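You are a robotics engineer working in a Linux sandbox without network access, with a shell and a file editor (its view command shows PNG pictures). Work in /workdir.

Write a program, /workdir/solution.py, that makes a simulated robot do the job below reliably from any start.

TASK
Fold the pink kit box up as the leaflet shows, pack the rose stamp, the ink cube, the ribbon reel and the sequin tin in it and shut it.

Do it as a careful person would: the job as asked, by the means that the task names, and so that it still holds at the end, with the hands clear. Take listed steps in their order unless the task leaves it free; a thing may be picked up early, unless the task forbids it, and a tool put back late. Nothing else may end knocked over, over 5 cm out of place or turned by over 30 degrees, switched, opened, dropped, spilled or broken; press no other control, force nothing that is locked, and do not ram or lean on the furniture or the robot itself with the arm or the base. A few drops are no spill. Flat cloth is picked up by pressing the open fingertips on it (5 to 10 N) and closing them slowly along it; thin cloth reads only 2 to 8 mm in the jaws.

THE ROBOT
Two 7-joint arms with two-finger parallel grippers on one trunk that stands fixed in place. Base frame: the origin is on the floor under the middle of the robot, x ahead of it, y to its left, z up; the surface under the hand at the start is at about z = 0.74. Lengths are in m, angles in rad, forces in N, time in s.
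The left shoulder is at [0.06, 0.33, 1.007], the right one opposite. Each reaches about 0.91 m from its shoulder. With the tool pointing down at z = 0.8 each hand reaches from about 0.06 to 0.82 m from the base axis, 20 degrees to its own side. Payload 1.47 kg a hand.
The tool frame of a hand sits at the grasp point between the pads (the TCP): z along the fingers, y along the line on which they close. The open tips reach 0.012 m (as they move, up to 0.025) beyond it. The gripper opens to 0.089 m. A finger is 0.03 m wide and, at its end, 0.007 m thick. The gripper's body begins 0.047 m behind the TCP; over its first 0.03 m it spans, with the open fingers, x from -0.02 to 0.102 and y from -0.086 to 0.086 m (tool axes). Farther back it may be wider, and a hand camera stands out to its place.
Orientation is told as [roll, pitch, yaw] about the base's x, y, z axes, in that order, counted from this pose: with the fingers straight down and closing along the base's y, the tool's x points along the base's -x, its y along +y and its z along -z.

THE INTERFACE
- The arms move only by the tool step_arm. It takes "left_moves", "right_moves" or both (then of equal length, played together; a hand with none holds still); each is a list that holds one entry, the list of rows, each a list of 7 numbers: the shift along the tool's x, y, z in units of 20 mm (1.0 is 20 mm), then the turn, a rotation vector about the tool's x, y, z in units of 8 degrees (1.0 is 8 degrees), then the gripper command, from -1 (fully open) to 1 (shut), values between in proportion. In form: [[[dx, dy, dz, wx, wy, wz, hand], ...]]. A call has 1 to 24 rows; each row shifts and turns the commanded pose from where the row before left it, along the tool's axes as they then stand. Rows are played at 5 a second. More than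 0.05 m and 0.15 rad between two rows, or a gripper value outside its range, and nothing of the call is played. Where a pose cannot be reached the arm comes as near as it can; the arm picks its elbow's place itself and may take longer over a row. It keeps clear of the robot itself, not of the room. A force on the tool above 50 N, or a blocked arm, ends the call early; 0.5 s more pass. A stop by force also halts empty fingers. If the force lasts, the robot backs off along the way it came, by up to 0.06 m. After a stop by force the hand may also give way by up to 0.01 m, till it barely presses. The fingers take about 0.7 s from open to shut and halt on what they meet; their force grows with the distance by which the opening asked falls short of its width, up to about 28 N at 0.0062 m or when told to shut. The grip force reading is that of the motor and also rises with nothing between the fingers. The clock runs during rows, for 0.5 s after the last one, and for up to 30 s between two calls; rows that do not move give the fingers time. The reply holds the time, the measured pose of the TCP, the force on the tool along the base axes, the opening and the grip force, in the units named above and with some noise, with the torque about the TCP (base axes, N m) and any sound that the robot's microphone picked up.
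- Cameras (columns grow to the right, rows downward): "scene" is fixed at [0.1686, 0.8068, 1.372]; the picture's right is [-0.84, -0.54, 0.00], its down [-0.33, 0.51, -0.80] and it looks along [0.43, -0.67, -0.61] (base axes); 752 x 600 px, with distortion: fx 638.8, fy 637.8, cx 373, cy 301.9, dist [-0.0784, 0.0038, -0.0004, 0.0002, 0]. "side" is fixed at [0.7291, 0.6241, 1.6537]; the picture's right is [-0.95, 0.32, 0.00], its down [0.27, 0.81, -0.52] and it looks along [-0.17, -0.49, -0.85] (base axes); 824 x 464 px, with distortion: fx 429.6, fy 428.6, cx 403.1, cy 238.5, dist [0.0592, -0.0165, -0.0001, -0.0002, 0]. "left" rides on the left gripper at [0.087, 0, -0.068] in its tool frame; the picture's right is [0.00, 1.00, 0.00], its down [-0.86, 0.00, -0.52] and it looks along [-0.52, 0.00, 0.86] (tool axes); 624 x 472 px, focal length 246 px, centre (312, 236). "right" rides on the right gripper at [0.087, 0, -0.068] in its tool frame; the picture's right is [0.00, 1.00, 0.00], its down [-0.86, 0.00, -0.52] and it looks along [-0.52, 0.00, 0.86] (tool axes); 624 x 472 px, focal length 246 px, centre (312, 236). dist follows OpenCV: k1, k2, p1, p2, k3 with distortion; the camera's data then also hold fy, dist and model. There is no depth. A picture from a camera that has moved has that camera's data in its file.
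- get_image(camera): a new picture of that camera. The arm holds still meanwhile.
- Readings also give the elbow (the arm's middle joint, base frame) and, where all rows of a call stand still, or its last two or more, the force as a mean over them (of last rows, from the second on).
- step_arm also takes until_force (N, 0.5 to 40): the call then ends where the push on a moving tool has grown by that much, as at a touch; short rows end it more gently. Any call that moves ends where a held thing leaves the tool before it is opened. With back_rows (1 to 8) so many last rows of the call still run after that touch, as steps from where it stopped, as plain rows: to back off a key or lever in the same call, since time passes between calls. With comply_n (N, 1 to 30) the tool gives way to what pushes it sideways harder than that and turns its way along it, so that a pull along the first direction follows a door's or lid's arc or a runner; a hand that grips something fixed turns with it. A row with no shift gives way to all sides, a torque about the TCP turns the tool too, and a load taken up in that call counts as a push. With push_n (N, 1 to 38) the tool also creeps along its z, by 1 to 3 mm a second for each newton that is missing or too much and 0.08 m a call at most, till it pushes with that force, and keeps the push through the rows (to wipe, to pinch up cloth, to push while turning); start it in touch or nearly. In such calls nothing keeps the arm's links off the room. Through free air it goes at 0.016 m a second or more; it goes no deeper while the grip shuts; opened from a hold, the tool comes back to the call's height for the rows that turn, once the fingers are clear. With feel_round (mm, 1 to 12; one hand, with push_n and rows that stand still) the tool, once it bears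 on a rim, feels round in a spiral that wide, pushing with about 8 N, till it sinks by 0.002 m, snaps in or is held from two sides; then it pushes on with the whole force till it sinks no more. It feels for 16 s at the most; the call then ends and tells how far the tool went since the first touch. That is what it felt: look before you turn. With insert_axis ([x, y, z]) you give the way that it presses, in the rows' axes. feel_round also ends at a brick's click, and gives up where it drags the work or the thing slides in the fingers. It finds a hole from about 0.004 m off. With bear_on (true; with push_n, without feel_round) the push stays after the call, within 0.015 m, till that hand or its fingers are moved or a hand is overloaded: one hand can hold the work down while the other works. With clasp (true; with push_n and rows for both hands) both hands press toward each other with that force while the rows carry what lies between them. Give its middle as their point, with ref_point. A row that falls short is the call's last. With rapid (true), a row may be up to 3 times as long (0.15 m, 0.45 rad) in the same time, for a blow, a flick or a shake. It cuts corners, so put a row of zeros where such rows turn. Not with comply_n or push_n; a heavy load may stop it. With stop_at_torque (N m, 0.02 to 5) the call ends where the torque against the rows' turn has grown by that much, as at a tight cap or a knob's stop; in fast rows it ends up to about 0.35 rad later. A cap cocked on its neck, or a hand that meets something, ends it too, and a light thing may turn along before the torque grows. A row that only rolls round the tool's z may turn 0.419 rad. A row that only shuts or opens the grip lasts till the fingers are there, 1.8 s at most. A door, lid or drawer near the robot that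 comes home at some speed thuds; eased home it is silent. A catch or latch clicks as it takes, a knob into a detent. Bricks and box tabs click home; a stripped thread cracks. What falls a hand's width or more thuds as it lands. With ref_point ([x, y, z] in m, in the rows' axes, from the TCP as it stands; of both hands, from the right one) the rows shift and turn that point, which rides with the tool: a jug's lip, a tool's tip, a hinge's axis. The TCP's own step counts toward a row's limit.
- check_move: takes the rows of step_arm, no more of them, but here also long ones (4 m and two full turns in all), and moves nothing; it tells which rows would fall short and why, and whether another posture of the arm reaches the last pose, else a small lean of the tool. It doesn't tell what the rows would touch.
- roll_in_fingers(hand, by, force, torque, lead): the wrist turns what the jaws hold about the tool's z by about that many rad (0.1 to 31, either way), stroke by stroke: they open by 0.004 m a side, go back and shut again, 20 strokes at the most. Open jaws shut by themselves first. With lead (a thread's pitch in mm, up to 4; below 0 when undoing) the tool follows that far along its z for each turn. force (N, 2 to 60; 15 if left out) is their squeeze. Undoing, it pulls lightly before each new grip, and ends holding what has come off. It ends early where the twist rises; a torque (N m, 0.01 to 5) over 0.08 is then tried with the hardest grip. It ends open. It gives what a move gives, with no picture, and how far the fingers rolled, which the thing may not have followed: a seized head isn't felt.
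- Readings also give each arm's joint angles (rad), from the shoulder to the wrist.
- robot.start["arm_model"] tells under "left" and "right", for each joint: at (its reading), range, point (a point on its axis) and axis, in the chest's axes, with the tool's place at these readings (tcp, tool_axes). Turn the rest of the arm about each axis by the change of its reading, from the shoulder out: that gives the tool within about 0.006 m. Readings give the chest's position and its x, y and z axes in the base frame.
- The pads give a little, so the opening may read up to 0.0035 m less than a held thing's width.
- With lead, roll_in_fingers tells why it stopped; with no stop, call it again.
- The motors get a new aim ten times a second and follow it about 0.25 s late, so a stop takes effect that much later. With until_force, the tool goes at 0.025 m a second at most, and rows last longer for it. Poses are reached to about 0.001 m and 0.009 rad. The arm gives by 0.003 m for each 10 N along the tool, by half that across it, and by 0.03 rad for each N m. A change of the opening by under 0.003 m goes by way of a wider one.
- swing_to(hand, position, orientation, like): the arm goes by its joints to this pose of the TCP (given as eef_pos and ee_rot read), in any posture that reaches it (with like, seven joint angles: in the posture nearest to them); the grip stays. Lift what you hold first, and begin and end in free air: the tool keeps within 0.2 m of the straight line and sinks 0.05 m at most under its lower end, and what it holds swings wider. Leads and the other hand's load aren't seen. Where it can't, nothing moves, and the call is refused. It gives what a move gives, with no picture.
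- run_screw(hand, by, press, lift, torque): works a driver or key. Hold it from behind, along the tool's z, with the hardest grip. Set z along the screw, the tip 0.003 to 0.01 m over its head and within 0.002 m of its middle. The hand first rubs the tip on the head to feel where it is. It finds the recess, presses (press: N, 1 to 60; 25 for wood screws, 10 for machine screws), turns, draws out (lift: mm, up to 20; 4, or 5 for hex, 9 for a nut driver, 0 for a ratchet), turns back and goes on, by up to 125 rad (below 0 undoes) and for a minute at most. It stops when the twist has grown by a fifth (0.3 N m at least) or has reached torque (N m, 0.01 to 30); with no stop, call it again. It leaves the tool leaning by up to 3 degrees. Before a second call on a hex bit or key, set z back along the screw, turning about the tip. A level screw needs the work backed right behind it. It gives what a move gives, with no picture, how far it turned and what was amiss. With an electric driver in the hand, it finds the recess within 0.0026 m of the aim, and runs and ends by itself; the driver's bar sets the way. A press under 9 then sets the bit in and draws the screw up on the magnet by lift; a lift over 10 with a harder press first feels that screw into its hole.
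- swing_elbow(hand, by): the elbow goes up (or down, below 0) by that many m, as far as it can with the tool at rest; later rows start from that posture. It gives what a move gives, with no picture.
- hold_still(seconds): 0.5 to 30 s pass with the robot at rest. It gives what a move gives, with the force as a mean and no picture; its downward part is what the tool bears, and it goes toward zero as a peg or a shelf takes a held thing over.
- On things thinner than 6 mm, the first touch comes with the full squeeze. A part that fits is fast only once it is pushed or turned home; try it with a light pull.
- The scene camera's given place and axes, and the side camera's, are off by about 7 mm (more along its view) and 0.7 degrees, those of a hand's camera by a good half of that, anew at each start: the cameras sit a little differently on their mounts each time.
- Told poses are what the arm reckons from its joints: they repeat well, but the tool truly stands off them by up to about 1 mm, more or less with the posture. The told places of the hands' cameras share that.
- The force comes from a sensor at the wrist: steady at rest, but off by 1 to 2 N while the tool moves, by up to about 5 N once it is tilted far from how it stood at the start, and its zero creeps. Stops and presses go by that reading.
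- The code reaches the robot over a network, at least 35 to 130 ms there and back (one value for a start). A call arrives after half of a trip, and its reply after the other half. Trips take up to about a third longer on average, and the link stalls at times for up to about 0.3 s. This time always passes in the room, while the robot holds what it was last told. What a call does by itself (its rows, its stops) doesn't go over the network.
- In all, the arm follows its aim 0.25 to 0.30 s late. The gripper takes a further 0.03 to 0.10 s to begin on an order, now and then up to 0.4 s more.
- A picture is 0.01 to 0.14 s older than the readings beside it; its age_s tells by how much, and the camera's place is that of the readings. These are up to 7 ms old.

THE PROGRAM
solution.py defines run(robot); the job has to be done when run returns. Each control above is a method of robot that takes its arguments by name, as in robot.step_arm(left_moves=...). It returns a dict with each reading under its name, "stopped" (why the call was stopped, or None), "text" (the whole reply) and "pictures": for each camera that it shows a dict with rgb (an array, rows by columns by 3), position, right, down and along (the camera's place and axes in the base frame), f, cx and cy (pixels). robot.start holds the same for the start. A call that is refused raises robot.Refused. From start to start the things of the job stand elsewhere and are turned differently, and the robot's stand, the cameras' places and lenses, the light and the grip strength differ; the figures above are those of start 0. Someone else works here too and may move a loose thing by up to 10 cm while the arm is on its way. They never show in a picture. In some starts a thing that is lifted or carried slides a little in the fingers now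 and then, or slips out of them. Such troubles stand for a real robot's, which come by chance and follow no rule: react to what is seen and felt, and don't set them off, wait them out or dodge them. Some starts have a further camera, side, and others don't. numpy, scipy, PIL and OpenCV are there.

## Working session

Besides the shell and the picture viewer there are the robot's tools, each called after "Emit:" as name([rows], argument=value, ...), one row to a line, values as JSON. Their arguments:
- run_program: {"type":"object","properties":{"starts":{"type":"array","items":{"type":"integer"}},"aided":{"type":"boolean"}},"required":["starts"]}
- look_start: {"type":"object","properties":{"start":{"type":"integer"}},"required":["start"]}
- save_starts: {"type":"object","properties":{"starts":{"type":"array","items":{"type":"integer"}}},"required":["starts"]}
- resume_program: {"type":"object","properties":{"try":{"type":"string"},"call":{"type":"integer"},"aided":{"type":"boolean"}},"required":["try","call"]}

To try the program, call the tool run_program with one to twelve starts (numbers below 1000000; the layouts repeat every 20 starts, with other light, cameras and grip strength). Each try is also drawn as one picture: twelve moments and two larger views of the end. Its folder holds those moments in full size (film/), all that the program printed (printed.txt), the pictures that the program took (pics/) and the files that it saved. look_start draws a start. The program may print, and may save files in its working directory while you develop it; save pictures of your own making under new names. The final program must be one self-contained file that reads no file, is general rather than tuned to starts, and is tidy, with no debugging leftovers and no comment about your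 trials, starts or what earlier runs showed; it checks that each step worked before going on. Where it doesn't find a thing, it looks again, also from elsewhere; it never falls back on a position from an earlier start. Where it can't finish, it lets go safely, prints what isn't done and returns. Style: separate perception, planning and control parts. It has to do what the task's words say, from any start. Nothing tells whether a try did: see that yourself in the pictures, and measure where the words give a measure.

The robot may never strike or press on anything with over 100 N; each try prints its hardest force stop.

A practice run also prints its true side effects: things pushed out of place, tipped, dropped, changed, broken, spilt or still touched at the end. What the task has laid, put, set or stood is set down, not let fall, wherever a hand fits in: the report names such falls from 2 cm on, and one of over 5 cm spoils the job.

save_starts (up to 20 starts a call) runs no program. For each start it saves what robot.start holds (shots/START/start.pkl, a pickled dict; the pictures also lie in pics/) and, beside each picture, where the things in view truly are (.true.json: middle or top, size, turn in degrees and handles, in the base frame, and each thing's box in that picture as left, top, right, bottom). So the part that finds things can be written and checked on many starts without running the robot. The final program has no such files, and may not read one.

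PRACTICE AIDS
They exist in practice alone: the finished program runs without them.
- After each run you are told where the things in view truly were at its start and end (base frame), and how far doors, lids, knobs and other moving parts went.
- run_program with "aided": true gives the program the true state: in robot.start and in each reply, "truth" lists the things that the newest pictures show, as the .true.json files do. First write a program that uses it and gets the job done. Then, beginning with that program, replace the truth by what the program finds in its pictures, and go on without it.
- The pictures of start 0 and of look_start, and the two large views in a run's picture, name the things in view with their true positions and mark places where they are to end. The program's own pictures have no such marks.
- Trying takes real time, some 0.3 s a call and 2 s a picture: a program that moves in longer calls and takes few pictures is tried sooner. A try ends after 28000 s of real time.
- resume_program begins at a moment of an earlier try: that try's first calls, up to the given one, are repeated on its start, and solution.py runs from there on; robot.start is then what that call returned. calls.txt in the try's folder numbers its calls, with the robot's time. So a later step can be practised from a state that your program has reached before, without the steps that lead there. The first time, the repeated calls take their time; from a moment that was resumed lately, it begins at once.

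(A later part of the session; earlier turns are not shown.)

```bash
cd /workdir && wc -l src/*.py && cat src/e_job.py
```

```text
  162 src/a_head.py
  148 src/b_model.py
  219 src/c1_view.py
  205 src/c2_scene.py
  428 src/c3_plan.py
  147 src/d_arms.py
  478 src/e_job.py
   86 src/z_dbg.py
 1873 total
class Eyes:
    """Takes the pictures."""

    def __init__(self, robot, arms):
        self.robot, self.arms = robot, arms
        self.gains = {camera: white_balance(picture) for camera, picture in robot.start["pictures"].items()}
        self.mounts = {camera: np.zeros(6) for camera in self.gains}

    def look(self, cameras=SIDES):
        hands = {hand: self.arms.pose(hand) for hand in SIDES}
        return [View(camera, self.robot.get_image(camera=camera)["pictures"][camera], self.gains[camera], self.mounts[camera], hands)
                for camera in cameras]


# =============================================================================
# Control: the job
# =============================================================================

TABLE_HEIGHT = 740.0
TRIES = 8
SURVEY = [(215, 100, 90), (215, 170, -30), (215, 170, -150)]
SWEEP = [(320, 230, -150), (320, 230, -30), (320, 230, 90)]


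def require(condition, otherwise):
    if not condition:
        raise Trouble(otherwise)


class Job:
    """Each step checks its result and raises Trouble if it failed; it can then be called again."""

    def __init__(self, robot):
        self.arms = Arms(robot)
        self.eyes = Eyes(robot, self.arms)
        self.scene = Scene()
        self.goal = self.holding = self.bending = self.carried = None

    def steps(self):
        return [("find the box and the things", self.survey),
                ("bring the blank to the table's edge", self.place_blank),
                *[(f"fold the {name} up", partial(self.fold, name)) for name in ("far side", "near side")],
                *[(f"fold the {ACROSS[side]} {ALONG[station.end]} ear in", partial(self.fold_ear, station, side))
                  for station in (BACK_EARS, FRONT_EARS) for side in (station.end, -station.end)],
                ("raise the front wall", self.raise_front),
                ("roll the inner wall over and lock it", self.lock_front),
                ("raise the back wall", self.raise_back),
                *[(f"fold the lid's {name} in", partial(self.fold, name)) for name in ("far wing", "near wing", "flap")],
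                ("rock the box back onto its floor", self.rock_back),
                *[(f"pack the {name}", partial(self.pack, name)) for name in KINDS],
                ("see all four things in the box", self.check_packed),
                ("shut the lid", self.shut)]

    # ---- moving and looking -------------------------------------------------

    @property
    def hands(self):
        return {side * self.scene.frame.lid_side: hand for hand, side in SIDES.items()}

    def stroke(self, hand, poses, step, settle=0, **options):
        """Go through poses given in the box's frame."""
        self.arms.go(hand, [self.scene.frame.pose(pose) for pose in poses], step, settle, **options)

    def travel(self, hand, pose, cruise=70, settle=2):
        """Take an empty hand up, over and down to a pose."""
        route = plan_route(self.scene, hand, self.arms.aim[hand], pose, cruise)
        slowing = [shifted(pose, 12 * Z)] * int(route[-1].tcp[2] > pose.tcp[2] + 20)
        self.arms.go(hand, route + slowing + [pose], settle=settle, elbows_in=True)
        if tip_of(pose)[2] > self.scene.height + 100:
            self.arms.unwind(hand)

    def reach(self, hand, pose, settle=0):
        self.travel(hand, self.scene.frame.pose(pose), settle=settle)

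    def travel_both(self, poses, cruise=70):
        """Move both hands, first the one that makes room for the other."""
        self.release()
        for hand in sorted(poses, key=lambda h: SIDES[h] * (self.arms.aim[h].tcp - poses[h].tcp)[1]):
            self.travel(hand, poses[hand], cruise)

    def release(self):
        for hand in list(self.arms.unloaded):
            self.arms.lift(hand, self.scene.height + 100)
        self.holding = None

    def stand_back(self):
        self.travel_both({hand: lookout(self.scene.edge, hand) for hand in SIDES})

    def swing_back(self, *place):
        """Swing both arms through free air to their lookouts, elbows up."""
        for hand in SIDES:
            pose = lookout(self.scene.edge, hand, *place)
            self.arms.swing(hand, pose, elbow_up(hand, pose))

    def look_around(self, places):
        views = []
        for place in places:
            poses = {hand: wrist_turn(hand, self.arms.aim[hand], lookout(self.scene.edge, hand, *place)) for hand in SIDES}
            self.arms.together(poses, settle=3, elbows_in=True)
            for hand in SIDES:
                self.arms.unwind(hand)
            views += self.eyes.look()
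        return views

    def look_at_box(self):
        views = self.eyes.look()
        require(self.scene.track_box(views), "the box is not in sight")
        return views

    def search(self):
        """Find the box and the things anew, from all round."""
        try:
            self.stand_back()
        except Trouble:
            for hand in SIDES:
                self.arms.lift(hand, self.scene.height + 240, elbows_in=True)
            self.swing_back()
        views = self.look_around(SWEEP)
        if self.scene.track_box(views) and self.bending:
            self.scene.measure(views, self.bending)
        for name in KINDS:
            if not self.scene.spot(views, name, 170):
                self.scene.spot(views, name)

    def let_go(self):
        """Open what pinches and take both hands off the work."""
        arms = self.arms
        for hand in sorted(SIDES, key=lambda h: h in arms.unloaded):
            if hand not in arms.unloaded and 1 < arms.pose(hand).gap < 25:
                arms.grip(hand, 35)
            arms.lift(hand, TABLE_HEIGHT + 110, elbows_in=hand not in arms.unloaded)
        self.holding = None

    # ---- getting ready ------------------------------------------------------

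    def survey(self):
        """Map the table, feel its height, and true the hands' cameras on the flat blank."""
        scene, arms = self.scene, self.arms
        views = self.eyes.look()
        scene.edge = find_table_edge(views + self.eyes.look(["scene"]), TABLE_HEIGHT)
        self.swing_back(215, 190)
        views += self.look_around(SURVEY + SWEEP)
        frame = fit_box(views, search_box(views, scene.shape, TABLE_HEIGHT), scene.shape)[0]
        hand = "right" if frame.lid_side > 0 else "left"
        arms.go(hand, [frame.pose(tip_pose([-30, -40, z], hand_axes(-Y), 0)) for z in (100, 20)], settle=2)
        require(arms.touch(hand, -35 * Z, 3), "the table is not felt")
        frame.origin[2] = tip_of(arms.pose(hand))[2] - CARD
        arms.lift(hand, frame.origin[2] + 100)
        scene.frame, share, _ = fit_box(views, frame, scene.shape, mounts=[self.eyes.mounts[hand] for hand in SIDES])
        require(share > 0.75, "the flat box is not in sight")
        scene.edge, scene.things = find_table_edge(views, scene.height), {}
        for name in KINDS:
            require(scene.spot(views, name) or scene.spot(self.eyes.look(["scene"]), name), f"the {name} is not in sight")
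        places = np.array([spot.place for spot in scene.things.values()])
        scene.table = Table(views, scene.edge, scene.frame.to_base(scene.shape.surface(8)), places)
        arms.table_ends = scene.table.ends
        self.goal = plan_work_place(scene)

    def place_blank(self):
        scene = self.scene
        for _ in range(8):
            self.travel_both({hand: lookout(scene.edge, hand, 230, 170) for hand in SIDES})
            views = self.look_at_box()
            for name in KINDS:
                scene.spot(views, name, 140)
            if names := in_the_way(scene, room_needed(scene.frame, self.goal)):
                self.set_aside(names[0])
            elif is_at(scene.frame, self.goal) and overhang(scene) > 22:
                return
            else:
                self.shove()
        raise Trouble("the blank does not come to its place")

    def set_aside(self, name):
        zone = room_needed(self.scene.frame, self.goal)
        self.move_thing(name, lambda grasp: plan_aside(self.scene, grasp, zone))

    def shove(self):
        """Slide the blank with the fingertips on the table, as they would ride up on the card from any higher."""
        paths = plan_shove(self.scene, self.hands, self.goal)
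        self.travel_both({hand: shifted(path[0], 45 * Z) for hand, path in paths.items()}, 45)
        before = self.scene.frame
        self.look_at_box()
        if is_at(self.scene.frame, before):
            paths = plan_shove(self.scene, self.hands, self.goal)
            self.arms.together({hand: [shifted(path[0], 5 * Z)] for hand, path in paths.items()}, 10, 1)
            for hand, path in paths.items():
                over_table = self.arms.touch(hand, -10 * Z, 2.5, 1.0)
                level = self.arms.aim[hand].tcp[2] - path[0].tcp[2] - 0.3 if over_table else 0.3
                paths[hand] = [shifted(pose, level * Z) for pose in path]
            self.arms.together(paths)
            self.scene.frame = self.goal

    # ---- folding ------------------------------------------------------------

    def take_station(self, station):
        """Hold the box down with one hand and look at it with the other, which is returned.

        A hold on the lid rocks the box onto that; the fingers then stay low between holds, or it would rock back.
        """
        scene, worker, holder = self.scene, self.hands[station.end], self.hands[-station.end]
        if self.holding != station.hold:
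            if self.holding and scene.tipped:
                self.arms.lift(holder, scene.height + 30)
            else:
                wall = scene.angle("back wall")
                self.hover({worker: look_pose(station, wall), holder: hold_pose(BACK if wall else station, 75)})
                self.reach(holder, hold_pose(station, 75))
                scene.shape = scene.shape.resting_on("back wall" if station.hold.y > PANELS["lid"].hinge[1] else "floor")
            self.stroke(holder, [hold_pose(station, 7)], 10, 2)
            self.arms.bear_down(holder, station.hold.force, 4)
            self.holding = station.hold
        self.inspect(station)
        return worker

    def hover(self, poses):
        """Bring both hands to poses in the box's frame, following the box if it is found elsewhere."""
        for _ in range(3):
            before = self.scene.frame
            aims = {hand: before.pose(pose) for hand, pose in poses.items()}
            self.travel_both(aims)
            if not self.scene.track_box(self.eyes.look()):
                self.stand_back()
                self.look_at_box()
                self.travel_both(aims)
            if is_at(self.scene.frame, before):
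                return
        raise Trouble("the box does not stay in its place")

    def inspect(self, station):
        """Look at the box while it is held."""
        self.reach(self.hands[station.end], look_pose(station, self.scene.angle("back wall")), settle=2)
        views = self.eyes.look()
        self.scene.follow_box(views)
        return views

    def get_under(self, hand, catch, stroke):
        """Prise up the edge of a panel that lies flat on the table, let it down, and scoop it up from beneath."""
        def offset():
            return self.scene.frame.to_local(self.arms.pose(hand).tcp) - catch.at(0, 0).tcp

        self.reach(hand, catch.at(0, 8, 6))
        require(self.arms.touch(hand, -12 * Z, 3, 1.0) and abs(level := offset()[2]) < 2.4, "the table is not felt beside the card")
        self.stroke(hand, [catch.at(0, beyond, level - 1) for beyond in (5, -5)], 5)
        felt = (offset() @ catch.out) * catch.out
        self.stroke(hand, [shifted(pose, felt) for pose in catch.prise(level)], 10)
        self.stroke(hand, catch.let_down() + [stroke.at(0, 10, 4), stroke.at(0, 7, level + 0.5)], 15)
        self.stroke(hand, stroke.scoop(level + 0.5), 5)

    def check_angle(self, views, least):
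        angle = self.scene.measure(views, self.bending)
        require(angle >= least, f"the {self.bending} is bent by only {angle:.0f} degrees")
        self.bending = None

    def fold(self, name):
        fold, angle = FOLDS[name], self.scene.angle(name)
        hand, self.bending = self.take_station(fold.station), name
        stroke = Stroke(name, fold.push_at, fold.station.camera)
        if angle > 30:
            self.reach(hand, stroke.behind(angle - 20, 12))
        elif fold.catch_at is None:
            self.reach(hand, stroke.at(0, 10, 4), settle=2)
            self.stroke(hand, stroke.scoop(-6), 5)
        else:
            self.get_under(hand, Stroke(name, fold.catch_at, fold.station.camera), stroke)
        self.stroke(hand, stroke.push_over(angle - 15 if angle > 30 else 40, fold.bend), 10, 1)
        self.arms.wait(fold.seconds)
        self.stroke(hand, stroke.let_back(fold.bend), 12)
        self.scene.expect({name: fold.enough + 6})
        self.check_angle(self.inspect(fold.station), fold.enough)

    def fold_ear(self, station, side):
        hand, self.bending = self.take_station(station), f"{ACROSS[side]} {ALONG[station.end]} ear"
        start, push, back = ear_stroke(station.end, side)
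        self.reach(hand, start, settle=1)
        self.stroke(hand, push, 14, 4)
        self.stroke(hand, back, 25)
        self.scene.expect({self.bending: 85})
        self.check_angle(self.inspect(station), 72)

    def raise_front(self):
        """Push the front wall upright by its far end; it sinks back halfway."""
        hand, self.bending = self.take_station(FRONT), "front wall"
        if self.scene.angle("front wall") < 30:
            stroke = Stroke("inner wall", 0, X)
            self.get_under(hand, stroke, stroke)
            self.stroke(hand, [behind_front(*state) for state in FRONT_UP], 5, 1, until_force=25, elbows_in=True)
            self.stroke(hand, [behind_front(*state) for state in FRONT_BACK], 12)
            self.scene.expect({"front wall": 43, "wall top": 2, "inner wall": 8})
        self.check_angle(self.inspect(FRONT), 30)

    def roll_inner_wall(self, hand):
        """Roll it over the ears and down; unless its tabs catch, it springs back halfway."""
        start, *poses = ROLL if self.scene.angle("wall top") < 30 else ROLL_AGAIN
        self.reach(hand, start)
        for pose in poses:
            self.stroke(hand, [pose], 7)
            require(self.arms.force(hand)[2] < 28, "the inner wall jams on the ears")
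        self.scene.expect({"front wall": 50, "wall top": 48, "inner wall": 58})

    def seat_tabs(self, hand, slant):
        """Sweep the tabs along the floor, drag them down into their slots, and press on the wall's top."""
        self.stroke(hand, [ASTRIDE_FRONT], 8)
        self.stroke(hand, [sweeping(20, 41), sweeping(0, 37), *[sweeping(slant, out) for out in (36, 36, 36, 43)]], 1.5, 1)
        self.arms.grip(hand, 45)
        self.stroke(hand, [shifted(ASTRIDE_FRONT, 65 * Z), shifted(OVER_FRONT, 20 * Z)], 15, 3)
        self.stroke(hand, [OVER_FRONT], 8, 2)
        self.arms.touch(hand, -28 * Z, 25, 1.5)
        self.stroke(hand, [OVER_FRONT], 8)

    def lock_front(self):
        hand = self.take_station(FRONT)
        for slant in SLANTS:
            if not self.arms.clicks:
                self.roll_inner_wall(hand)
                self.seat_tabs(hand, slant)
        require(self.arms.clicks, "the tabs did not click")
        self.scene.firm = ("near side", "far side", "front wall", "wall top")
        self.scene.expect(dict.fromkeys([*self.scene.firm, "inner wall", "near front ear", "far front ear"], 89.5))

    def raise_back(self):
        """Lift the lid by its overhanging wing till the back wall is upright, and let it sink back as far as it will."""
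        scene, hand, self.bending = self.scene, self.take_station(BACK), "back wall"
        wall, under = max(0, scene.angle("back wall") - 6), partial(under_wing, scene)
        self.reach(hand, under(wall, 222), settle=2)
        scene.expect({"back wall": LID_RESTS})
        self.stroke(hand, [under(a) for a in (wall, wall + 4, wall + 12)], 5)
        self.stroke(hand, [under(a) for a in np.linspace(wall + 20, 97, 9)], 15, 1)
        self.arms.wait(5)
        self.stroke(hand, [under(a) for a in np.linspace(87, 27, 7)] + [under(27, 240)], 15)
        self.stand_back()
        self.check_angle(self.look_at_box(), 28)

    def rock_back(self):
        """Lift the lid by its flap till the box stands on its floor again."""
        scene, holder = self.scene, self.hands[-1]
        if scene.tipped:
            hand, flap = self.take_station(FOLDS["flap"].station), scene.angle("flap")
            self.reach(hand, on_flap(0, flap, 40, 60))
            self.stroke(hand, [on_flap(0, flap, 40)], 15)
            require(0.8 < self.arms.grip(hand, 0) < 8, "the flap is not in the jaws")
            self.travel_both({holder: lookout(scene.edge, holder)})
            self.stroke(hand, [on_flap(a, flap) for a in np.linspace(0, LID_RESTS, 6)], 10, 2)
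            self.arms.grip(hand, 50)
            self.stroke(hand, [on_flap(LID_RESTS, flap, 50, 75)], FAST)
        self.stand_back()
        self.look_at_box()
        require(not scene.tipped, "it still lies on its lid")

    # ---- packing ------------------------------------------------------------

    def approach(self, name):
        """Bring the open hand over a thing till a close look confirms where it stands; returns the grasp."""
        scene, period = self.scene, 360 / (KINDS[name].symmetry or 1)
        for _ in range(4):
            require(grasp := plan_grasp(scene, name), f"the hand cannot get at the {name}")
            poses = {hand: lookout(scene.edge, hand) for hand in SIDES}
            poses[grasp.hand] = shifted(grasp.at(grasp.spot, grasp.opening), 45 * Z)
            self.travel_both(poses, 50)
            require(scene.spot(self.eyes.look([grasp.hand]), name, 140), f"the {name} is not where it was")
            place, turned = scene.things[name].place, wrap(scene.things[name].yaw - grasp.spot.yaw, period)
            if np.linalg.norm(place - grasp.spot.place) < 8 and abs(turned) < 8:
                spot = Spot(place, grasp.spot.yaw + turned)
                return Grasp(name, grasp.hand, grasp.at(spot, grasp.width), spot, grasp.opening)
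        raise Trouble(f"the {name} does not stay in its place")

    def move_thing(self, name, choose_spot):
        """Pick a thing up, carry it low and set it down on the spot chosen for the grasp."""
        self.carried = None
        if neighbour := blocking(self.scene, name):
            self.set_aside(neighbour)
        scene, arms, grasp = self.scene, self.arms, self.approach(name)
        hand, spot = grasp.hand, choose_spot(grasp)
        around = grasp.at(grasp.spot, grasp.opening)
        arms.go(hand, [shifted(around, 28 * Z)], 10)
        arms.go(hand, [around], 5, until_force=6)
        try:
            require(abs(arms.grip(hand, 0) - grasp.width) < 5, f"the {name} is not in the jaws")
            self.carried = name
            self.carry(grasp, spot)
            if scene.fits_inside(name, spot) and scene.track_box(self.eyes.look()):
                self.carry(grasp, choose_spot(grasp))
            self.carried = None
        finally:
            scene.things[name] = grasp.spot_under(arms.aim[hand])
            self.set_down(grasp)
        arms.lift(hand, scene.height + 85)
        require(scene.spot(self.eyes.look([hand]), name, 100), f"the {name} is not where it was put")

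    def carry(self, grasp, spot):
        route = plan_route(self.scene, grasp.hand, self.arms.aim[grasp.hand], grasp.at(spot, 0), 24, grasp)
        self.arms.go(grasp.hand, route, 22, 2, carrying=True)

    def set_down(self, grasp):
        """Lower what the hand holds till it stands, then open the jaws a little."""
        arms, hand = self.arms, grasp.hand
        if abs(arms.pose(hand).gap - grasp.width) < 5 and (height := arms.aim[hand].tcp[2] - grasp.pose.tcp[2]) > 2:
            if height < 14 or not arms.touch(hand, (12 - height) * Z, 4, 5.0):
                arms.touch(hand, -18 * Z, 3.5, 1.5)
        arms.grip(hand, min(arms.pose(hand).gap + 8, OPEN))

    def pack(self, name):
        """Set a thing in its corner, also if it has fallen into the box; an awkward grasp first sets it down nearer."""
        scene = self.scene

        def choose_spot(within, grasp):
            return plan_slot(scene, grasp, within) or plan_aside(scene, grasp, scene.frame.to_base(scene.shape.surface(15)))

        for within in (14, np.inf):
            if self.carried == name or not scene.fits_inside(name, scene.things[name]):
                self.move_thing(name, partial(choose_spot, within))
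        require(scene.fits_inside(name, scene.things[name]), "it is not inside the box")

    def look_into_box(self):
        self.travel_both({self.hands[1]: lookout(self.scene.edge, self.hands[1]),
                          self.hands[-1]: self.scene.frame.pose(tip_pose([-25, -15, 130], hand_axes(X), OPEN))})
        return self.look_at_box()

    def check_packed(self):
        for name in KINDS:
            self.pack(name)
        views = self.look_into_box()
        for name in KINDS:
            require(self.scene.spot(views, name, 100) and self.scene.fits_inside(name, self.scene.things[name]), f"the {name} is not in it")

    # ---- shutting -----------------------------------------------------------

    def shut(self):
        """One hand brings the lid over; the other keeps the box from sliding, tucks the flap in and presses the lid home."""
        scene, arms, front, back = self.scene, self.arms, self.hands[-1], self.hands[1]
        self.hover({front: at_front(-140, 70, 35), back: on_lid(*BEHIND_LID)})
        gently = partial(self.stroke, until_force=18)
        gently(front, [at_front(y, 40, 35) for y in (-110, -92)], 15)
        scene.expect({"back wall": 60, "lid": 35})
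        gently(back, [on_lid(*state) for state in LID_OVER], 15, elbows_in=True)
        self.stroke(front, [at_front(-125, 45, 35), at_front(-125, 85)], FAST)
        gently(front, tuck_stroke(), 5)
        for angle, y in ((15, -66), (10, -77)):
            poses = {back: lid_ajar(angle), front: at_front(y, 63)}
            arms.together({hand: between(arms.aim[hand], scene.frame.pose(pose), 4) for hand, pose in poses.items()})
        self.stroke(front, [at_front(-100, 66), at_front(-100, 100)], 15)
        gently(back, [lid_ajar(5), lid_ajar(1)], 4)
        gently(front, [at_front(-66, 70, 4), at_front(-66, 62, 4)], 15)
        arms.bear_down(front, 10, 6)
        self.stroke(back, [on_lid(90, 89, 94, 12)], 4)
        arms.wait(10)
        self.stroke(back, [on_lid(88, 90, 84, 12, OPEN, 10)], 6)
        arms.lift(back, scene.height + 120)
        self.travel_both({back: lookout(scene.edge, back), front: scene.frame.pose(LEVEL_WITH_LID)})
        arms.wait(5)
        gap = lid_gap(*self.eyes.look([front]), scene.frame)
        require(gap < 9, f"the lid stands {gap} mm ajar")
        self.stand_back()


def accomplish(job, what, step, failures):
    """Try a step a few times, letting go and looking round after each failure; tells whether it worked."""
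    for attempt in range(TRIES):
        try:
            if attempt and job.scene.table:
                job.search()
            step()
            return True
        except failures as failure:
            print(f"Could not {what}: {failure}")
            with suppress(*failures):
                job.let_go()
    return False


def run(robot):
    job = Job(robot)
    steps = job.steps()
    for number, (what, step) in enumerate(steps):
        if not accomplish(job, what, step, (Trouble, robot.Refused)):
            print("Not done: " + "; ".join(what for what, _ in steps[number:]) + ".")
            return
    print("The box is folded, packed and shut.")
```

```bash
cd /workdir && cat src/a_head.py src/b_model.py src/d_arms.py
```

```text
"""Fold the pink kit box, pack four things in it and shut it.

Lengths are in mm and angles in degrees, except at the robot's interface.
"""
import re
from collections import namedtuple
from contextlib import suppress
from functools import partial
from itertools import product

import cv2
import numpy as np
from scipy import ndimage, optimize, stats
from scipy.spatial import cKDTree
from scipy.spatial.transform import Rotation


class Trouble(Exception):
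    """A step did not work."""


# =============================================================================
# Geometry
# =============================================================================

X, Y, Z = np.eye(3)


def vec(*values):
    return np.array(values, float)


def unit(v):
    return v / np.linalg.norm(v, axis=-1, keepdims=True)


def cos(angle):
    return np.cos(np.radians(angle))


def sin(angle):
    return np.sin(np.radians(angle))


def wrap(angle, period=360.0):
    return (angle + period / 2) % period - period / 2


def heading(v):
    return np.degrees(np.arctan2(v[1], v[0]))


def turn(axis, angle):
    return cv2.Rodrigues(np.radians(angle) * np.asarray(axis, float))[0]


def grid(low, high, cell, z):
    """Points on a level, x down the rows and y along the columns."""
    x, y = np.meshgrid(np.arange(low[0], high[0], cell), np.arange(low[1], high[1], cell), indexing="ij")
    return np.dstack([x, y, np.full(x.shape, z)])


def distance_in_plan(points, others):
    """How far each point is from the nearest of the others, as seen from above."""
    return cKDTree(others[:, :2]).query(points[..., :2])[0]


def crossing(start, ways, low, high):
    """Where lines enter and leave a box with these corners, in lengths of their ways."""
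    a, b = (low - start) / (ways + 1e-9), (high - start) / (ways + 1e-9)
    return np.minimum(a, b).max(axis=-1), np.maximum(a, b).min(axis=-1)


OPEN = 89.0
FINGER_HALF_WIDTH = 15.0
FINGER_END = 6.5

Pose = namedtuple("Pose", "tcp axes gap")


def tip_reach(gap):
    """How far the fingertips stand beyond the TCP; they ride on 55 mm links."""
    return np.sqrt(55.0 ** 2 - (gap / 2 - 9.0) ** 2) - 29.9


def hand_axes(camera, lean_x=0.0, lean_y=0.0):
    """Tool axes with the fingers down, the camera to one side and the wrist leant to +x, +y."""
    upright = np.column_stack([camera, np.cross(-Z, camera), -Z])
    return turn(Y, lean_x) @ turn(X, -lean_y) @ upright


def tip_pose(point, axes, gap, offset=(0, 0, 0)):
    """The pose that puts the middle of the fingertips, plus offset, on point."""
    return Pose(np.asarray(point, float) - offset - axes[:, 2] * tip_reach(gap), axes, gap)


def tip_of(pose):
    return pose.tcp + pose.axes[:, 2] * tip_reach(pose.gap)


def shifted(pose, by):
    return pose._replace(tcp=pose.tcp + by)


ROW_TURN = 7.5  # degrees a row


def twist_between(a, b):
    return Rotation.from_matrix(a.axes.T @ b.axes).as_rotvec(degrees=True)


def between(a, b, count):
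    """So many even steps from one pose to another."""
    twist = twist_between(a, b)
    return [Pose(a.tcp + t * (b.tcp - a.tcp), a.axes @ turn(twist, t), a.gap + t * (b.gap - a.gap))
            for t in np.arange(1, count + 1) / count]


def subdivide(start, poses, step):
    """The poses, with enough others between them for each to be one row from the last."""
    path = []
    for a, b in zip([start] + list(poses), poses):
        rows = max(np.linalg.norm(b.tcp - a.tcp) / step, np.linalg.norm(twist_between(a, b)) / ROW_TURN, 1)
        path += between(a, b, np.ceil(rows))
    return path


SIDES = {"left": 1, "right": -1}


def shoulder(hand):
    return vec(60, 330 * SIDES[hand], 1007)


def spare_reach(hand, pose):
    """How much farther from its shoulder the wrist could be (base frame)."""
    to_flange = pose.tcp - 247 * pose.axes[:, 2] - shoulder(hand)
    along = to_flange @ pose.axes[:, 2]
    return 648 - np.hypot(along, np.sqrt(to_flange @ to_flange - along ** 2) - 76)


class Frame:
    """The box's frame: origin on the table under its floor, y to the lid, x away from the robot.

    The blank is symmetric, so with the lid on the robot's right the frame is a mirrored one.
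    """

    def __init__(self, origin, yaw, lid_side):
        self.origin, self.yaw, self.lid_side = np.array(origin, float), yaw, lid_side
        self.axes = turn(Z, yaw) @ np.diag([1.0, lid_side, 1.0])

    def to_base(self, points):
        return np.asarray(points, float) @ self.axes.T + self.origin

    def to_local(self, points):
        return (np.asarray(points, float) - self.origin) @ self.axes

    def pose(self, pose):
        axes = self.axes @ pose.axes @ np.diag([1.0, self.lid_side, 1.0])
        return Pose(self.to_base(pose.tcp), axes, pose.gap)


def is_at(frame, goal):
    ends = np.array([-60 * Y, 280 * Y])
    return (np.abs(goal.to_local(frame.to_base(ends)) - ends) < (11, 12, 1)).all()


def hand_boxes(gap):
    """The hand as boxes (low and high corner, tool axes): fingers, knuckles, body and, last, the camera."""
    pad, tip = gap / 2, tip_reach(gap)
    half = [((-15, pad, tip - 12), (15, pad + 7, tip)),
            ((-15, pad, tip - 30), (15, pad + 12, tip - 12)),
            ((-16, pad, tip - 42), (16, pad + 20, tip - 30)),
            ((-18, pad, tip - 52), (18, pad + 27, tip - 42)),
            ((-20, min(pad, 25), -80), (20, pad + 43, tip - 52))]
    other = [((lo[0], -hi[1], lo[2]), (hi[0], -lo[1], hi[2])) for lo, hi in half]
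    body = [((-38, -52, -300), (38, 52, -47)), ((-58, -30, -125), (-38, 30, -80)), ((38, -25, -105), (116, 25, -55))]
    return np.array(half + other + body, float)


# =============================================================================
# The blank and the things to pack
# =============================================================================

CARD = 3.0
INSIDE_MIDDLE, INSIDE_HALF = vec(0, 1.5), 71.0  # the floor that stays free of wings and flap
ACROSS = {-1: "near", 1: "far"}
ALONG = {-1: "front", 1: "back"}

Panel = namedtuple("Panel", "parent hinge out outline")


def cut_blank():
    """Each panel as it lies flat in the box's frame, with the crease that joins it to its parent.

    The box can rock on the crease between floor and back wall, so the angles of both count from the table.
    """
    panels = {}

    def add(name, parent, hinge, out, outline, both_halves=False):
        outline = np.array(outline, float)
        if both_halves:
            outline = np.vstack([outline, outline[::-1] * (-1, 1)])
        if cv2.contourArea(outline.astype(np.float32), oriented=True) < 0:
            outline = outline[::-1]
        panels[name] = Panel(parent, hinge + CARD / 2 * Z, out, outline)

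    add("floor", None, 89 * Y, -Y, [(84, -89), (84, 89)], True)
    add("front wall", "floor", -89 * Y, -Y, [(85.5, -89), (85.5, -140)], True)
    add("wall top", "front wall", -140 * Y, -Y, [(81, -140), (81, -147)], True)
    add("inner wall", "wall top", -147 * Y, -Y, [(81, -147), (79, -196)], True)
    add("back wall", None, 89 * Y, Y, [(84, 89), (84, 140)], True)
    add("lid", "back wall", 140 * Y, Y, [(80, 140), (80, 308)], True)
    add("flap", "lid", 308 * Y, Y, [(75, 308), (63, 351)], True)
    for x, across in ACROSS.items():
        add(f"{across} tab", "inner wall", -196 * Y, -Y, np.multiply([(30, -196), (63, -196), (62, -199), (31, -199)], (x, 1)))
        add(f"{across} side", "floor", 84 * x * X, x * X, np.multiply([(84, -86), (136, -86), (136, 86), (84, 86)], (x, 1)))
        wing = [(80, 146), (95, 153), (106, 164), (115, 177), (122.5, 194), (122.5, 286), (80, 302)]
        add(f"{across} wing", "lid", 80 * x * X, x * X, np.multiply(wing, (x, 1)))
        for y, along in ALONG.items():
            ear = [(88, 86), (134, 86), (134, 125), (124, 145), (88, 145)]
            add(f"{across} {along} ear", f"{across} side", 86 * y * Y, y * Y, np.multiply(ear, (x, y)))
    return panels


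PANELS = cut_blank()


class Shape:
    """The blank with its creases bent by the given angles."""

    def __init__(self, angles):
        self.angles = angles
        self.placing = {None: (np.eye(3), 0 * Z)}
        for name, panel in PANELS.items():
            axes, shift = self.placing[panel.parent]
            bend = turn(np.cross(panel.out, Z), angles.get(name, 0.0))
            self.placing[name] = (axes @ bend, shift + axes @ (panel.hinge - bend @ panel.hinge))

    def bent(self, angles):
        return Shape({**self.angles, **angles})

    def resting_on(self, panel):
        """The box rocked so that this panel, its floor or its back wall, lies on the table."""
        rockers = ("floor", "back wall")
        return self.bent({**dict.fromkeys(rockers, sum(self.angles.get(name, 0.0) for name in rockers)), panel: 0.0})

    def place(self, name, flat, depth=CARD / 2):
        axes, shift = self.placing[name]
        return flat @ axes[:, :2].T + depth * axes[:, 2] + shift

    def surface(self, spacing):
        """Points spread over all panels."""
        return np.vstack([self.place(name, fill(panel.outline, spacing)) for name, panel in PANELS.items()])

    def first_hit(self, eye, points):
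        """At what fraction of the way from the eye to each point the line of sight meets card."""
        first = np.full(len(points), np.inf)
        for name, panel in PANELS.items():
            axes, shift = self.placing[name]
            start, ways = (eye - shift) @ axes, (points - eye) @ axes
            share = (CARD * (start[2] > CARD / 2) - start[2]) / (ways[:, 2] + 1e-9)
            offsets = (start[:2] + share[:, None] * ways[:, :2])[:, None] - panel.outline
            inward = (np.roll(panel.outline, -1, axis=0) - panel.outline)[:, ::-1] * (-1, 1)
            met = (share > 0) & ((offsets * inward).sum(axis=2) >= 0).all(axis=1)
            first[met] = np.minimum(first, share)[met]
        return first

    def edges(self, names, eye, spacing):
        """Points on the rims of the panels' faces toward the eye, with the ways along and off the rim."""
        parts = []
        for name in names:
            axes, shift = self.placing[name]
            points, along = rim_of(PANELS[name].outline, spacing, 3)
            face = CARD * ((eye - shift) @ axes[:, 2] > CARD / 2)
            parts.append([self.place(name, points, face), along @ axes[:, :2].T, (along[:, ::-1] * (1, -1)) @ axes[:, :2].T])
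        return np.concatenate(parts, axis=1)


def rim_of(outline, spacing, margin):
    """Points along an outline that keep a margin from its corners, and its direction at each."""
    points, along = [], []
    for a, b in zip(outline, np.roll(outline, -1, axis=0)):
        length = np.linalg.norm(b - a)
        for distance in np.linspace(margin, length - margin, max(0, int((length - 2 * margin) // spacing) + 1)):
            points.append(a + distance * (b - a) / length)
            along.append((b - a) / length)
    return np.array(points), np.array(along)


def fill(outline, spacing):
    """Points on and within a convex outline."""
    rim = rim_of(outline, spacing, 0)[0]
    middle = rim.mean(axis=0)
    rings = np.arange(1, 0.01, -spacing / np.abs(rim - middle).max())
    return np.vstack([(middle + ring * (rim - middle))[::round(1 / ring)] for ring in rings])


# rings: the look of a thing's top from its middle outward, as outer radius, red and blue over green, and brightness (logs).
# green: the radii between which its green parts tell its turn, and their angle to its length.
# gloss: how far glare may wash its colours out. limit: how unlike that look it may be. corner: its place in the box.
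Kind = namedtuple("Kind", "size symmetry rings green gloss limit corner")
KINDS = {
    "rose stamp": Kind(vec(56, 44, 22), 2, [(10.5, 0.32, 0.07, 0), (20, 0.17, -0.28, 0.05)], (11, 18, 0), 0.0, 0.10, (33, -27)),
    "ink cube": Kind(vec(34, 34, 21), 4, [(9, -0.40, -0.24, 0), (18, -0.48, -0.29, -0.1)], (15, 24, 45), 0.5, 0.14, (-39, 36)),
    "ribbon reel": Kind(vec(50, 50, 20), 0, [(18, 0.28, 0.47, 0), (24.5, 0.04, 0.04, 0.6)], None, 0.5, 0.14, (-39, -24)),
    "sequin tin": Kind(vec(41, 41, 22), 0, [(17.5, 0.09, -0.42, 0), (20.5, 0.08, -0.14, -0.1)], None, 1.0, 0.14, (36, 33)),
}


# =============================================================================
# Control: the arms
# =============================================================================

TOOL_DOWN = np.diag([-1.0, 1.0, -1.0])
FAST = 35.0  # mm a row
ELBOW_DRIFT = 24.0  # mm a row, at most
ELBOW_ROOM = 140.0


class Arms:
    """Moves the hands through absolute poses in the base frame."""

    def __init__(self, robot):
        self.robot = robot
        self.reading = robot.start
        self.aim = {hand: self.pose(hand) for hand in SIDES}
        self.models = robot.start["arm_model"]
        self.table_ends = dict.fromkeys(SIDES, 500.0)
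        self.unloaded = {}
        self.clicks = 0

    def pose(self, hand):
        axes = Rotation.from_euler("xyz", self.reading[hand + "_ee_rot"]).as_matrix() @ TOOL_DOWN
        gap = float(np.clip(1000 * self.reading[hand + "_finger_gap"], 0, OPEN))
        return Pose(1000 * np.array(self.reading[hand + "_eef_pos"]), axes, gap)

    def force(self, hand):
        return np.array(self.reading[hand + "_wrist_force"])

    def joints(self, hand):
        return np.array(self.reading[hand + "_joint angles"])

    def _note(self, reading):
        self.reading = reading
        self.clicks += reading["text"].count("click")

    def _rows(self, hand, path):
        """The rows that lead from the hand's aim through a path of near poses."""
        rows = []
        for last, pose in zip([self.aim[hand]] + path, path):
            grip = np.clip(1 - 2 * pose.gap / OPEN, -1, 1)
            rows.append(np.r_[last.axes.T @ (pose.tcp - last.tcp) / 20, twist_between(last, pose) / 8, grip].tolist())
        return rows

    def play(self, paths, carrying=False, elbows_in=False, **options):
        """Play equally long paths, one for each hand; returns why it was stopped, or None."""
        while length := len(next(iter(paths.values()))):
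            count = min([length % 24 or 24] + [self.mind_elbow(hand) for hand in paths if elbows_in])
            moves = {hand + "_moves": [self._rows(hand, path[:count])] for hand, path in paths.items()}
            self._note(self.robot.step_arm(**moves, **options))
            stopped = self.reading["stopped"]
            if row := re.search(r"row (\d+)", stopped or ""):
                count = int(np.clip(int(row[1]), 1, count))
            if "out of reach" in self.reading["text"]:
                stopped = stopped or "a pose was out of reach"
            for hand, path in paths.items():
                self.aim[hand] = self.pose(hand)._replace(gap=path[count - 1].gap) if stopped else path[count - 1]
            if stopped and (carrying or "left the tool" not in stopped):
                return stopped
            # Card that slides off a finger also counts as a thing leaving the tool: catch up and go on.
            paths = {hand: (between(self.aim[hand], path[count - 1], 3) if stopped else []) + path[count:]
                     for hand, path in paths.items()}
        return None

    def move(self, hand, poses, step=FAST, settle=0, **options):
        """Go through the poses and rest for some rows; returns why it was stopped, or None."""
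        return self.play({hand: subdivide(self.aim[hand], poses, step) + [poses[-1]] * settle}, **options)

    def go(self, hand, poses, step=FAST, settle=0, **options):
        """A move that has to arrive."""
        self.together({hand: poses}, step, settle, **options)

    def together(self, poses, step=FAST, settle=0, **options):
        """Take each hand through its poses, all at once; they have to arrive."""
        paths = {hand: subdivide(self.aim[hand], poses[hand], step) for hand in poses}
        rows = max(map(len, paths.values())) + settle
        stopped = self.play({hand: path + path[-1:] * (rows - len(path)) for hand, path in paths.items()}, **options)
        if stopped:
            raise Trouble(stopped)

    def wait(self, seconds):
        if seconds:
            self._note(self.robot.hold_still(seconds=seconds))

    def touch(self, hand, by, force, step=2.0):
        """Shift until the push has grown by force; tells whether it did."""
        return self.move(hand, [shifted(self.aim[hand], by)], step, until_force=force) is not None

    def grip(self, hand, gap):
        self.move(hand, [self.aim[hand]._replace(gap=gap)], settle=2)
        return self.pose(hand).gap

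    def give(self, hand, force):
        """How far past its place the hand must aim to press down with this force; a loaded wrist also gives outward."""
        outward = unit((self.aim[hand].tcp - shoulder(hand)) * (X + Y))
        return -force * (0.4 * Z + 0.25 * outward)

    def bear_down(self, hand, force, air):
        """Come down through air mm, press without dragging, and keep the push while the other hand works."""
        zero = self.force(hand)
        near = shifted(self.aim[hand], -air * Z)
        self.go(hand, [near, shifted(near, self.give(hand, force))], 3.0)
        for _ in range(3):
            drag = (self.force(hand) - zero) * (X + Y)
            self.move(hand, [shifted(self.aim[hand], 0.8 * drag)], 2.0, 2, push_n=force, bear_on=True,
                      insert_axis=(near.axes.T @ -Z).tolist())
            if np.linalg.norm((self.force(hand) - zero)[:2]) < 2.0:
                break
        self.unloaded[hand] = near

    def lift(self, hand, height, **options):
        """Raise the fingertips to this z at least, first easing off any push."""
        poses = [self.unloaded.pop(hand)] if hand in self.unloaded else []
        start = (poses or [self.aim[hand]])[0]
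        if height > tip_of(start)[2] + 1:
            path = subdivide(self.aim[hand], poses + [shifted(start, 4 * Z)], 5.0) if poses else []
            self.go(hand, path + [shifted(start, (height - tip_of(start)[2]) * Z)], settle=1, **options)
            self.aim[hand] = self.pose(hand)._replace(gap=start.gap)

    def swing(self, hand, pose, joints):
        """Go through free air to a pose, in the posture nearest to these joint angles."""
        self._note(self.robot.swing_to(
            hand=hand, position=(pose.tcp / 1000).tolist(), like=joints.tolist(),
            orientation=Rotation.from_matrix(pose.axes @ TOOL_DOWN).as_euler("xyz").tolist()))
        self.aim[hand] = self.pose(hand)._replace(gap=self.aim[hand].gap)
        if self.reading["stopped"]:
            raise Trouble(self.reading["stopped"])

    def unwind(self, hand):
        """Bring the elbow back on top if the shoulder has wound up, since it would then throw the elbow sideways."""
        if abs(self.joints(hand)[2]) > 0.5:
            with suppress(self.robot.Refused):
                self.swing(hand, self.aim[hand], elbow_up(hand, self.aim[hand]))

    def mind_elbow(self, hand):
        """Draw the elbow in if it nears the table's end, where a wall may stand; returns how many rows are safe to play."""
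        def outward():
            return SIDES[hand] * 1000 * self.reading[hand + "_elbow"][1]

        limit = self.table_ends[hand] - ELBOW_ROOM
        if outward() > max(limit - 2 * ELBOW_DRIFT, abs(shoulder(hand)[1]) + 10):
            with suppress(self.robot.Refused):
                self.swing(hand, self.aim[hand], elbow_shifted(self.models[hand], self.joints(hand), -50 * SIDES[hand]))
        return max(2, int((limit - outward()) / ELBOW_DRIFT))
```

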